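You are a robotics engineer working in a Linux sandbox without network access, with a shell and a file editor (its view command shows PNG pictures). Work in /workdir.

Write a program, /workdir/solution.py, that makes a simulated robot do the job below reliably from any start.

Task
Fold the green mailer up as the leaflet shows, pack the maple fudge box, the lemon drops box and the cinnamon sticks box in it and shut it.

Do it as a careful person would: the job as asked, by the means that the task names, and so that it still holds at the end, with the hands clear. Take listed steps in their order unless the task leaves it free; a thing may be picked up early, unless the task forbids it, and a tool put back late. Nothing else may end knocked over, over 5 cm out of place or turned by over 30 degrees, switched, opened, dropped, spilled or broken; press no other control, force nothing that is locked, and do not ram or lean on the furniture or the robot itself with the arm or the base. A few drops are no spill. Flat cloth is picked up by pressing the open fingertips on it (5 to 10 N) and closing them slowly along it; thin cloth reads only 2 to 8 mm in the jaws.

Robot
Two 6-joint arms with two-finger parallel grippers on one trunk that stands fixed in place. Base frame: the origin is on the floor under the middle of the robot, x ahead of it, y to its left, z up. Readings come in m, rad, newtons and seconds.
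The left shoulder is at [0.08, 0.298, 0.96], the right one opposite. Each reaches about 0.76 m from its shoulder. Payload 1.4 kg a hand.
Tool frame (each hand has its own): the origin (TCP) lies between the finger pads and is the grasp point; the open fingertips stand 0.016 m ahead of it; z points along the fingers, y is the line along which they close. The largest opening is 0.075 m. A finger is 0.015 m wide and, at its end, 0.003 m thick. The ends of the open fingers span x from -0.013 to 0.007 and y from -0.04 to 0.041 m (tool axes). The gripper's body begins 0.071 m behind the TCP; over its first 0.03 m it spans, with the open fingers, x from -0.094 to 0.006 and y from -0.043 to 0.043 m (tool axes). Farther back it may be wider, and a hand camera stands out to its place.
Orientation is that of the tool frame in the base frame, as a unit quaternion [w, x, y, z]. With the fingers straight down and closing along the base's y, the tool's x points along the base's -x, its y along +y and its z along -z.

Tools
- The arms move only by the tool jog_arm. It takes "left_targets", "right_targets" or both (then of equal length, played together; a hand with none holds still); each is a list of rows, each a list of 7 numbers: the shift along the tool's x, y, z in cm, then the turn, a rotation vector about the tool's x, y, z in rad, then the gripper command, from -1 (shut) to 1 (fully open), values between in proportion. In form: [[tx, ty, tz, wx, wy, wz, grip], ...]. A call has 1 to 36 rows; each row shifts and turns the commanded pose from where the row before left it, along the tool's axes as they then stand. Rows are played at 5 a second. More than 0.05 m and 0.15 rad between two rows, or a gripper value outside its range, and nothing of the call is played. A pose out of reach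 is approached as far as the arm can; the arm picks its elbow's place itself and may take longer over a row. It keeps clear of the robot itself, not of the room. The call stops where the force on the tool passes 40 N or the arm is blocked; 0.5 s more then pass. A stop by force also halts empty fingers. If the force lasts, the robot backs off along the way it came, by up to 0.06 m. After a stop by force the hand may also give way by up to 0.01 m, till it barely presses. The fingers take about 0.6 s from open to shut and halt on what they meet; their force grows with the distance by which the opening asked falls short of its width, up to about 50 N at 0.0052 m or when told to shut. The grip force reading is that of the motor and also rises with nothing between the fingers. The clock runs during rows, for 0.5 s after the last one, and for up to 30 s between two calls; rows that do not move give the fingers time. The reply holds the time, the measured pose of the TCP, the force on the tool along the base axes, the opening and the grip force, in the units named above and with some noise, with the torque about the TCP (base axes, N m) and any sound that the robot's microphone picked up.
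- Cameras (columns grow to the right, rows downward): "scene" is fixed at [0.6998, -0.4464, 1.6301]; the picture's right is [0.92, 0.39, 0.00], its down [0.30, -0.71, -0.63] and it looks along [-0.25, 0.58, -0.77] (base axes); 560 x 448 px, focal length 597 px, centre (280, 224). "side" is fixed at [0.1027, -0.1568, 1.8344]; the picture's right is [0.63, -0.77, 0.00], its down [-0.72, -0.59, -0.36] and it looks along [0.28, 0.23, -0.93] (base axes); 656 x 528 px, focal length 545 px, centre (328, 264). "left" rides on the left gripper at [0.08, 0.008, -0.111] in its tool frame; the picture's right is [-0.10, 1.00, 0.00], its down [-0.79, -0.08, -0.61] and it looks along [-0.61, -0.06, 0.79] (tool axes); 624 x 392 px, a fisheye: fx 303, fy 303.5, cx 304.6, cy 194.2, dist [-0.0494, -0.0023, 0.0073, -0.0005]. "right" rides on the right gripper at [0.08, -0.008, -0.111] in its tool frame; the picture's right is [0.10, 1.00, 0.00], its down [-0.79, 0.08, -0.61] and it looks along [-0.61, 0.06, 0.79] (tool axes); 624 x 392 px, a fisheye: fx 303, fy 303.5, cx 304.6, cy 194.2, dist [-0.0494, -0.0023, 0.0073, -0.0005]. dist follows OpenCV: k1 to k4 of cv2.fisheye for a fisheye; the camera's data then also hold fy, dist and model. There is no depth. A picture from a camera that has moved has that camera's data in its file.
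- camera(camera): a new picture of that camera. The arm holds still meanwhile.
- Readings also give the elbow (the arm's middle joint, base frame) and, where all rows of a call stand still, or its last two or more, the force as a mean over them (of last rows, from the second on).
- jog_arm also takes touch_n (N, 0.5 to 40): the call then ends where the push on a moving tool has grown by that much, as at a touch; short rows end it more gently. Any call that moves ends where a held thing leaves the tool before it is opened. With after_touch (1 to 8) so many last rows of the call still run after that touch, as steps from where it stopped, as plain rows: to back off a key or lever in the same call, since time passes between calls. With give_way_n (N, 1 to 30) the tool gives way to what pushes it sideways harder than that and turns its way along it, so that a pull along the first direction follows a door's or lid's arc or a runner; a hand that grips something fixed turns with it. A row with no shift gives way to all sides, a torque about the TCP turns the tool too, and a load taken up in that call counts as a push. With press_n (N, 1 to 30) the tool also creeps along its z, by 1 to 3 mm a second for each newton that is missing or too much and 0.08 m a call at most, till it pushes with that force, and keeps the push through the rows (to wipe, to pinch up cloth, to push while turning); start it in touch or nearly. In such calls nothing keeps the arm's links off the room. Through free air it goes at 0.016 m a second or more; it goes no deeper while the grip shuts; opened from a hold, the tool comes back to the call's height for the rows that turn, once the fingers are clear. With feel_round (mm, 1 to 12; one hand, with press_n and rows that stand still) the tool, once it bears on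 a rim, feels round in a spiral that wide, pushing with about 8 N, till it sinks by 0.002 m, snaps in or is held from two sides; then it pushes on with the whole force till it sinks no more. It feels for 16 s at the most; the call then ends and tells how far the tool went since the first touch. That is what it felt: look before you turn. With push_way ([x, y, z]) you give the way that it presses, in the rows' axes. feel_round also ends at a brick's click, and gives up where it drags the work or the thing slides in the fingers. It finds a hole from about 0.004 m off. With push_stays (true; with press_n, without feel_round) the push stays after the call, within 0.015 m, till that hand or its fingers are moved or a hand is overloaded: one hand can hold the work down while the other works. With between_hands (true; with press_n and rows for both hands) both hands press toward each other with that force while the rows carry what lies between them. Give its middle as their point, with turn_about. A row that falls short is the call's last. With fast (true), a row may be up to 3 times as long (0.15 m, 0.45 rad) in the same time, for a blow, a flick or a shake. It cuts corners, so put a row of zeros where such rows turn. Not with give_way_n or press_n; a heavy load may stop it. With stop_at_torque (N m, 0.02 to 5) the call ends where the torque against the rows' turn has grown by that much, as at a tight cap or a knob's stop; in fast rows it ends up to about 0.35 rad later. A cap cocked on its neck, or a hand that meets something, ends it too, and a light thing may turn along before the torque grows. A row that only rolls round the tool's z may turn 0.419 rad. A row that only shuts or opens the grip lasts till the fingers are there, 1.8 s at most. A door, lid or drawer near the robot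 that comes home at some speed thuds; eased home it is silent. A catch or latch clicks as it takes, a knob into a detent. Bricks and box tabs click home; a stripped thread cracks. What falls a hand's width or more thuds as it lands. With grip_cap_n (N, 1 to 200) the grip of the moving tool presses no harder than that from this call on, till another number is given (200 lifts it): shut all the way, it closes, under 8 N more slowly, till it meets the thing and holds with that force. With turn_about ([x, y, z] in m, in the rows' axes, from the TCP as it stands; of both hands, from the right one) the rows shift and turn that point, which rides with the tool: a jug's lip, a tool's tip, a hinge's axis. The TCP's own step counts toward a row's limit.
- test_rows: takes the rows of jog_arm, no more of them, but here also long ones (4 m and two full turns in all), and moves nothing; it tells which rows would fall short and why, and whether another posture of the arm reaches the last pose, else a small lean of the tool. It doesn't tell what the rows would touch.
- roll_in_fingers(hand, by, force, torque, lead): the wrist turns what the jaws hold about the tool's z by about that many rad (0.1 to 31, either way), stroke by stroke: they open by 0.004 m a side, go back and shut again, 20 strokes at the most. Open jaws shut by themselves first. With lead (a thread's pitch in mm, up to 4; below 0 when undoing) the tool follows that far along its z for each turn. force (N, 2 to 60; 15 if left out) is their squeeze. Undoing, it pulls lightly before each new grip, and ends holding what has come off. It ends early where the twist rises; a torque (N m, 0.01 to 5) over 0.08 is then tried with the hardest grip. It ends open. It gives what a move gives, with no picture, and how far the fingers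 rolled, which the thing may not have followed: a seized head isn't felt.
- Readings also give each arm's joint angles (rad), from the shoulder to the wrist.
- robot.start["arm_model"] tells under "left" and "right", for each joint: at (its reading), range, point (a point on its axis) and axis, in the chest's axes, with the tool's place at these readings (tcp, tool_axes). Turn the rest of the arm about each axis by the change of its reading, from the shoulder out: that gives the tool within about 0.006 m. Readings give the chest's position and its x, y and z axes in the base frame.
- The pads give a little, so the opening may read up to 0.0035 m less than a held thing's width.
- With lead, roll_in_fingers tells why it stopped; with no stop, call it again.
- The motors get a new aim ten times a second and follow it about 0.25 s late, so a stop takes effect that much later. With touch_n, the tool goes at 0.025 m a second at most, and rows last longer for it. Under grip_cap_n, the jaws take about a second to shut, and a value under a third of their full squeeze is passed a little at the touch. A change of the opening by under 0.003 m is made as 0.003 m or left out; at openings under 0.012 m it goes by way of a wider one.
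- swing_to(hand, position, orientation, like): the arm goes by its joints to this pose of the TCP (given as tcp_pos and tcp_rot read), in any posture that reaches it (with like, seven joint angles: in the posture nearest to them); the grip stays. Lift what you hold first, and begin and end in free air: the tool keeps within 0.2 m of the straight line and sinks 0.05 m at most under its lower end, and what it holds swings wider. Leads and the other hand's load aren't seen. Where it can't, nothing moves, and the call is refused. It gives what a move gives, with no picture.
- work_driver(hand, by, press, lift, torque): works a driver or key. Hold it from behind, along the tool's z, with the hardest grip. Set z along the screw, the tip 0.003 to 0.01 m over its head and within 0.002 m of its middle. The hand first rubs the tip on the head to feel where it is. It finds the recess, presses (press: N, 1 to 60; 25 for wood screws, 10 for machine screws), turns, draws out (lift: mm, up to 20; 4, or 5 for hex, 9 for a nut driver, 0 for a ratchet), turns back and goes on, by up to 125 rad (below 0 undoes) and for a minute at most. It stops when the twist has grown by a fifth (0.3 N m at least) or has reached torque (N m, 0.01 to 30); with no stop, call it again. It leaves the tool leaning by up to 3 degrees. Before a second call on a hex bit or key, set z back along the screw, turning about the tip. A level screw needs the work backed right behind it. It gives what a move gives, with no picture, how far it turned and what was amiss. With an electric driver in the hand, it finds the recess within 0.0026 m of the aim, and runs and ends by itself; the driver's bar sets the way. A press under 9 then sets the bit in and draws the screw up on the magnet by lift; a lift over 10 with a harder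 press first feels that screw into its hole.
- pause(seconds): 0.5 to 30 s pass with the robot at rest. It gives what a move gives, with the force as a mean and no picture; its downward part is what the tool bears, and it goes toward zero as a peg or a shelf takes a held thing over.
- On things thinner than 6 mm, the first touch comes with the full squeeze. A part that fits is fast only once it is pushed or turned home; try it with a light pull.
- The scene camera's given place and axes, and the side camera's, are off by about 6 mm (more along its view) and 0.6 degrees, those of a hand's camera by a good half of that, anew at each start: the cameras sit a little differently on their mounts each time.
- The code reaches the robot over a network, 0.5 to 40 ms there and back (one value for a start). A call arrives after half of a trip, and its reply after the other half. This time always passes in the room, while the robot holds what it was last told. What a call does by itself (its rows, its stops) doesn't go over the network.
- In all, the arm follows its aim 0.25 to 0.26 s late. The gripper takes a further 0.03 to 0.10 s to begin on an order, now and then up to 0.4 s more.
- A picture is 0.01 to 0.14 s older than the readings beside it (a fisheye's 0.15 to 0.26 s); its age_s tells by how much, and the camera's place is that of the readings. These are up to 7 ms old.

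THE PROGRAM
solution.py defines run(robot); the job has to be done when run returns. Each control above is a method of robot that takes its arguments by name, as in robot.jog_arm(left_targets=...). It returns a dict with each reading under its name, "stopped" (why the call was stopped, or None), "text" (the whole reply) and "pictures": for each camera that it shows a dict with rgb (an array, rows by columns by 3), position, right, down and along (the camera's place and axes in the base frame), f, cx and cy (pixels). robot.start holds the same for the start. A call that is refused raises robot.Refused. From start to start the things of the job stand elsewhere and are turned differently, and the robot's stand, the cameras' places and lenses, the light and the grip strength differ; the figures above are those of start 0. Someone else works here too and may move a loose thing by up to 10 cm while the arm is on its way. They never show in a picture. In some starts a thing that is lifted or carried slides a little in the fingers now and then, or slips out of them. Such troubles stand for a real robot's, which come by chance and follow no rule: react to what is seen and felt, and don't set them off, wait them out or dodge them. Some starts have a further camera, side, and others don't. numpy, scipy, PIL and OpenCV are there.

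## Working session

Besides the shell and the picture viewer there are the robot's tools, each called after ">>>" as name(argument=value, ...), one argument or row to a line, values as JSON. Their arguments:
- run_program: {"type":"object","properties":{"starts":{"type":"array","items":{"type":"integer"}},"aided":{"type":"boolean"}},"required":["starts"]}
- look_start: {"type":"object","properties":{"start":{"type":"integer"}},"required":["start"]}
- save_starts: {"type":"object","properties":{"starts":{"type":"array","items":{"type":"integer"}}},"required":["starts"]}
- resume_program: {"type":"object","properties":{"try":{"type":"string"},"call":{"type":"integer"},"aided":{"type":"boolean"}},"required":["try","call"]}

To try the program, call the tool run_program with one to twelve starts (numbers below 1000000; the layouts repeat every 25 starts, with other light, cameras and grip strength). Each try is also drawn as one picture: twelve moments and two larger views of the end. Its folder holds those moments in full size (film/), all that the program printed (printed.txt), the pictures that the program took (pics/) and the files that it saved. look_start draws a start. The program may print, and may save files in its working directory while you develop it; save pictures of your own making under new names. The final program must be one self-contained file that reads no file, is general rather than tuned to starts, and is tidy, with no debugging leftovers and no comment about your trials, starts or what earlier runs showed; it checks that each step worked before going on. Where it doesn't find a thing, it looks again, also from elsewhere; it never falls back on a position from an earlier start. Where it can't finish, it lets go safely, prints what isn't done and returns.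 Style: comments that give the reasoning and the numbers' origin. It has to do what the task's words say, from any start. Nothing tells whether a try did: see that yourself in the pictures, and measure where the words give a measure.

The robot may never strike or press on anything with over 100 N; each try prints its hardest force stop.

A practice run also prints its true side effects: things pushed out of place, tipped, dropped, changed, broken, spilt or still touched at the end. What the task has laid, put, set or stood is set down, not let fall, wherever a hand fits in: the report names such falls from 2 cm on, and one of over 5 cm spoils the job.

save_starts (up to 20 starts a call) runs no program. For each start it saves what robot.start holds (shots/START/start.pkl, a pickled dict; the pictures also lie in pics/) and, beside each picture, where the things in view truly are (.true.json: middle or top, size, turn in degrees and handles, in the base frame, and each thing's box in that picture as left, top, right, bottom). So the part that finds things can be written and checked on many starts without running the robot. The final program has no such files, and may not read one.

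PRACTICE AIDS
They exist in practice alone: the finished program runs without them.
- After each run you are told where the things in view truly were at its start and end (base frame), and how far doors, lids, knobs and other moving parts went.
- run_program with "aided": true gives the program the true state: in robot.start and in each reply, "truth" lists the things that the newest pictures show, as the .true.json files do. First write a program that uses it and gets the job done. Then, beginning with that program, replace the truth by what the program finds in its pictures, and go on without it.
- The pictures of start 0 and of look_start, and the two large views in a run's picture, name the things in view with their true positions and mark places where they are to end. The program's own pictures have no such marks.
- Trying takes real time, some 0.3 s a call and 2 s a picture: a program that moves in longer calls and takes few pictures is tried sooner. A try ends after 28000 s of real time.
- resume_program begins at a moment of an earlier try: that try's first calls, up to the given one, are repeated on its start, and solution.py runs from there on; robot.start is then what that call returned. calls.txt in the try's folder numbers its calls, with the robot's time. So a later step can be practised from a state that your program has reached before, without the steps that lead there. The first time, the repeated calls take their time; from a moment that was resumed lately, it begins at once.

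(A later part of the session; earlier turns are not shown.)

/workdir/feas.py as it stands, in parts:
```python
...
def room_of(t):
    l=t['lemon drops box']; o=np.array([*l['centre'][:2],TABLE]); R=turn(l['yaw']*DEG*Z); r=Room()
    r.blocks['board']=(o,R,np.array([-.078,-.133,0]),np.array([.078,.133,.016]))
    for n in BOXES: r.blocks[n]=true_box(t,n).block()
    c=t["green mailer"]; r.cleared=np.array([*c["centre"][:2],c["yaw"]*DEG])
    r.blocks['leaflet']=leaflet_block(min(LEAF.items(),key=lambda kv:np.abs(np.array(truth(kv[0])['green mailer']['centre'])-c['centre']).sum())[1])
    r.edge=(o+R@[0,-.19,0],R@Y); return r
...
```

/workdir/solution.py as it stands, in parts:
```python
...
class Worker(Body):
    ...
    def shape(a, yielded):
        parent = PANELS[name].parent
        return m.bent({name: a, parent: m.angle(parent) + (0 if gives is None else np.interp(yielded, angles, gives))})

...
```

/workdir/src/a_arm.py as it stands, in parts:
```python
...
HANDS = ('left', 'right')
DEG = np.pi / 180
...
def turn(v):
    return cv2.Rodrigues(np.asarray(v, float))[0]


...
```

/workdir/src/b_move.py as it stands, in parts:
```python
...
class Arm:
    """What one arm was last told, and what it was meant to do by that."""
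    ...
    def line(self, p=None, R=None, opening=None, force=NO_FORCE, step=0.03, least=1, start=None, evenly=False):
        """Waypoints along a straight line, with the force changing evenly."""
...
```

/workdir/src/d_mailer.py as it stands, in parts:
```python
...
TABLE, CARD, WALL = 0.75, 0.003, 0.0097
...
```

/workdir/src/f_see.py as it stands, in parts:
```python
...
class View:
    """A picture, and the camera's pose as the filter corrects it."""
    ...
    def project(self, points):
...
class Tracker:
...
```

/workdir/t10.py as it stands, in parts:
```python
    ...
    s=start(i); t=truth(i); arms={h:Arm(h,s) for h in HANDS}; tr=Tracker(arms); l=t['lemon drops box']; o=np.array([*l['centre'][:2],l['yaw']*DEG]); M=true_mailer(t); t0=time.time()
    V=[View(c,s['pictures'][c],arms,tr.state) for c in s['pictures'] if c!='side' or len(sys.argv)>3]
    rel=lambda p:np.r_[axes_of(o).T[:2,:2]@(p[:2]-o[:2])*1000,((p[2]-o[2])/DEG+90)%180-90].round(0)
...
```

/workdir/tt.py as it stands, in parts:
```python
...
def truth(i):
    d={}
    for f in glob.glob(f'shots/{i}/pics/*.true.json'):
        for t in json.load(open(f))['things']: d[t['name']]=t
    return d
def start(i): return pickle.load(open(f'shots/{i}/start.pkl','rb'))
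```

View /workdir/start0/pics/000_scene.png

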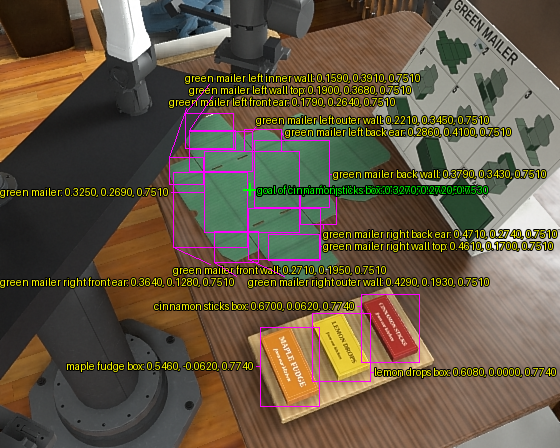

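```bash
cd /workdir && cat > t13.py <<'E'
from feas import *
class R0:
    def __init__(s,st): s.start=st
tiles=[]
for i in (0,2,4,9,11,14,8,23):
    st=start(i); t=truth(i); arms={h:Arm(h,st) for h in HANDS}; ey=Tracker(arms)
    l=t['lemon drops box']; o=np.array([*l['centre'][:2],TABLE]); R=turn(l['yaw']*DEG*Z)
    u,v=np.meshgrid(np.arange(-1.0,0.4,0.004),np.arange(0.6,-0.35,-0.004)); P=o+u[...,None]*R[:,0]+v[...,None]*R[:,1]
    im=np.zeros(u.shape+(3,),np.uint8)
    for n in ('scene','side'):
        V=View(n,st['pictures'][n],arms,ey.state); px=V.project(P); ok=(px[...,0]>0)&(px[...,1]>0)&(px[...,0]<V.light.shape[1])&(px[...,1]<V.light.shape[0])
        w=cv2.remap(st['pictures'][n]['rgb'],px[...,0].astype(np.float32),px[...,1].astype(np.float32),cv2.INTER_LINEAR); im[ok]=w[ok]
    for k in range(-10,4): cv2.line(im,(int((k/10+1)/0.004),0),(int((k/10+1)/0.004),6),(255,255,0))
    cv2.putText(im,str(i),(4,24),0,.6,(255,255,0),2); tiles.append(im)
cv2.imwrite('v/s.png',np.vstack([np.hstack(tiles[:4]),np.hstack(tiles[4:])])[...,::-1])
E
python t13.py
```

```text
(no output)
```

View /workdir/v/s.png

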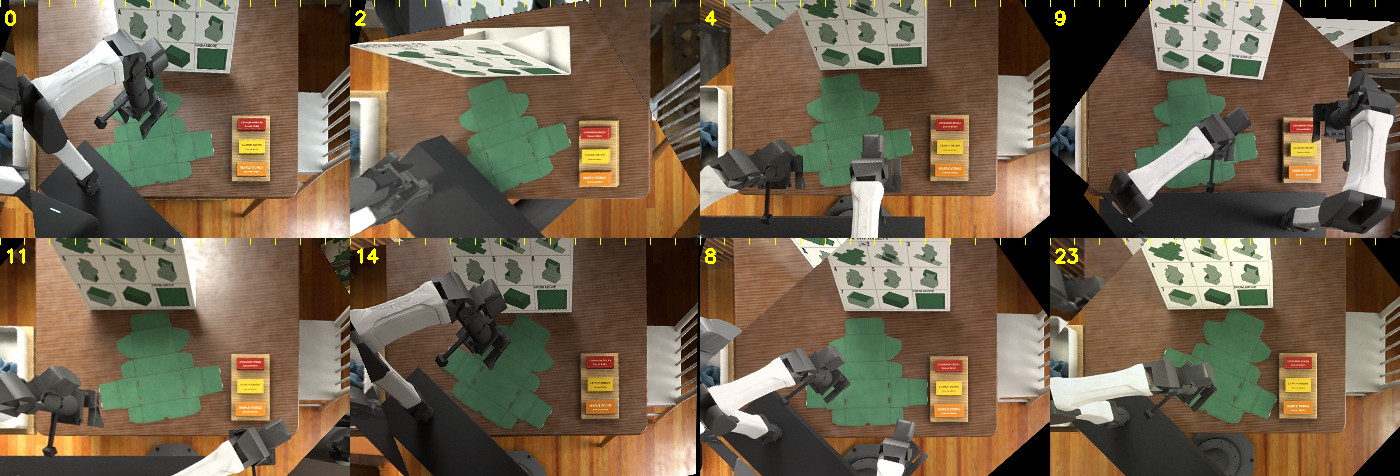

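```bash
cd /workdir && cat t10.py; cat tt.py sheet.py ed.py; ls; cat t6.out
```

```text
from lib import *
import time,sys
OUT={}
for i in range(int(sys.argv[1]),int(sys.argv[2])):
    s=start(i); t=truth(i); arms={h:Arm(h,s) for h in HANDS}; tr=Tracker(arms); l=t['lemon drops box']; o=np.array([*l['centre'][:2],l['yaw']*DEG]); M=true_mailer(t); t0=time.time()
    V=[View(c,s['pictures'][c],arms,tr.state) for c in s['pictures'] if c!='side' or len(sys.argv)>3]
    rel=lambda p:np.r_[axes_of(o).T[:2,:2]@(p[:2]-o[:2])*1000,((p[2]-o[2])/DEG+90)%180-90].round(0)
    err=lambda p,q,m=360:np.r_[(p[:2]-q[:2])*1000,((p[2]-q[2])/DEG+m/2)%m-m/2].round(0)
    F=[find_mailer([v],Mailer(tr.state[MAILER]).placed((.4,0,0)),.45,np.arange(-180,180,8)*DEG) for v in V]; k=np.argmax([f[0] for f in F]); sc,p=F[k]; out=f'{i} M {V[k].name} {sc:.2f}{err(p,M.place)}'
    tr.state[[0,1,5]]=p; good=[]
    for k in np.argsort([-f[0] for f in F]):
        st,sp,e,f=tr.fit([V[k]]); out+=f' {f.sum()}/{e.sum()}'
        if f.sum()>max(40,.7*e.sum()): tr.accept(st,sp); good.append(V[k])
    V=good; st=tr.state; p=tr.mailer.place
    for v in V: v.place(st)
    sc,q=find_leaflet(V,tr.mailer); out+=f' L {sc:.2f}{rel(q)}'; OUT[i]=q
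    sc,q,z=max((find_box(V,Box(n),p,.55,[.766]) for n in list(BOXES)[1:]),key=lambda f:f[0])
    sc,B=find_board(V,q); out+=f' B {sc:.2f}{rel(B)}'
    for n in BOXES:
        b=true_box(t,n); sc,q,z=find_box(V,b,B,.12,[.766]); c,q2,z=fit_box(V,b,q,z); out+=f' {n[0]} {sc:.2f}{err(q,b.place,180)}'
    yaw=B[2]+np.pi*round((OUT[i][2]-B[2])/np.pi); e,way=find_table_edge(V,tr.mailer,yaw); out+=f' E{rel(np.r_[e[:2],yaw])[1:]}'
    print(out,f'{time.time()-t0:.0f}s',flush=True)
pickle.dump(OUT,open(f'/tmp/leaf{sys.argv[1]}.pkl','wb'))
import json,pickle,numpy as np,glob
def truth(i):
    d={}
    for f in glob.glob(f'shots/{i}/pics/*.true.json'):
        for t in json.load(open(f))['things']: d[t['name']]=t
    return d
def start(i): return pickle.load(open(f'shots/{i}/start.pkl','rb'))
import pickle,sys,numpy as np,cv2,glob
def load(n): return pickle.load(open(glob.glob(f'runs/{int(n):03d}_*/log.pkl')[0],'rb'))
def sheet(ims,cols,out,w=624,h=392):
    ims=[cv2.resize(i,(w,h),interpolation=cv2.INTER_AREA) if i.shape[:2]!=(h,w) else i for i in ims]
    ims+=[np.zeros_like(ims[0])]*(-len(ims)%cols)
    cv2.imwrite(out,np.vstack([np.hstack(ims[r:r+cols]) for r in range(0,len(ims),cols)])[...,::-1])
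if __name__=='__main__':
    L=[l for l in load(sys.argv[1]) if l['pic'] is not None]; print([(k,l['kw']['camera']) for k,l in enumerate(L)])
    idx=list(map(int,sys.argv[2:])) or range(len(L))
    sheet([cv2.putText(L[i]['pic']['rgb'].copy(),f"{i}:{L[i]['n']}",(4,20),0,0.6,(255,255,0),2) for i in idx],3 if len(idx)>4 else 2,'v/s.png')
def sub(f,a,b,n=1):
    f='/workdir/src/'+f+('' if f.endswith('.py') else '.py') if '/' not in f else f
    s=open(f).read(); assert s.count(a)>=1,(f,a); open(f,'w').write(s.replace(a,b) if n==0 else s.replace(a,b,n))
def cut(f,a,b,new):
    "replace from the start of a up to (not including) b; b=None: to the end"
    f='/workdir/src/'+f+('' if f.endswith('.py') else '.py') if '/' not in f else f
    s=open(f).read(); i=s.index(a); j=len(s) if b is None else s.index(b,i+1); open(f,'w').write(s[:i]+new+s[j:])
T.pkl
cam.py
ed.py
feas.py
leaf.pkl
lib.py
mk.sh
old
pics
runs
sheet.py
shots
slerp.py
solution.py
src
src_old1
start0
t1.py
t10.py
t11.py
t12.py
t13.py
t2.py
t3.py
t4.py
t5.py
t6.out
t6.py
t7.py
t8.py
t9.py
tt.py
v
0 (0.33,0.27,-36) | front 12 | A(0.34,0.25,-92)k0 r 4s l12l12l9r10l9l11l5l-1l11l10l11 | B(0.34,0.21,-84)k0 l 3s r6r5r12 | C(0.34,0.25,-62)k0 l 18s l5*l2l4 | D(0.30,0.25,-86)k0 r 22s r6l6r-1l10
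1 (0.33,0.19,-35) | front 12 | A(0.35,0.17,-91)k0 l 4s l12l12l9r10l9l11l5l-1l12l10l11 | B(0.35,0.17,-83)k0 l 4s r6r5r12 | C(0.35,0.13,-17)k0 l 18s r4l-1l3 | D(0.31,0.19,-89)k0 l 15s r11l6r6l9
```

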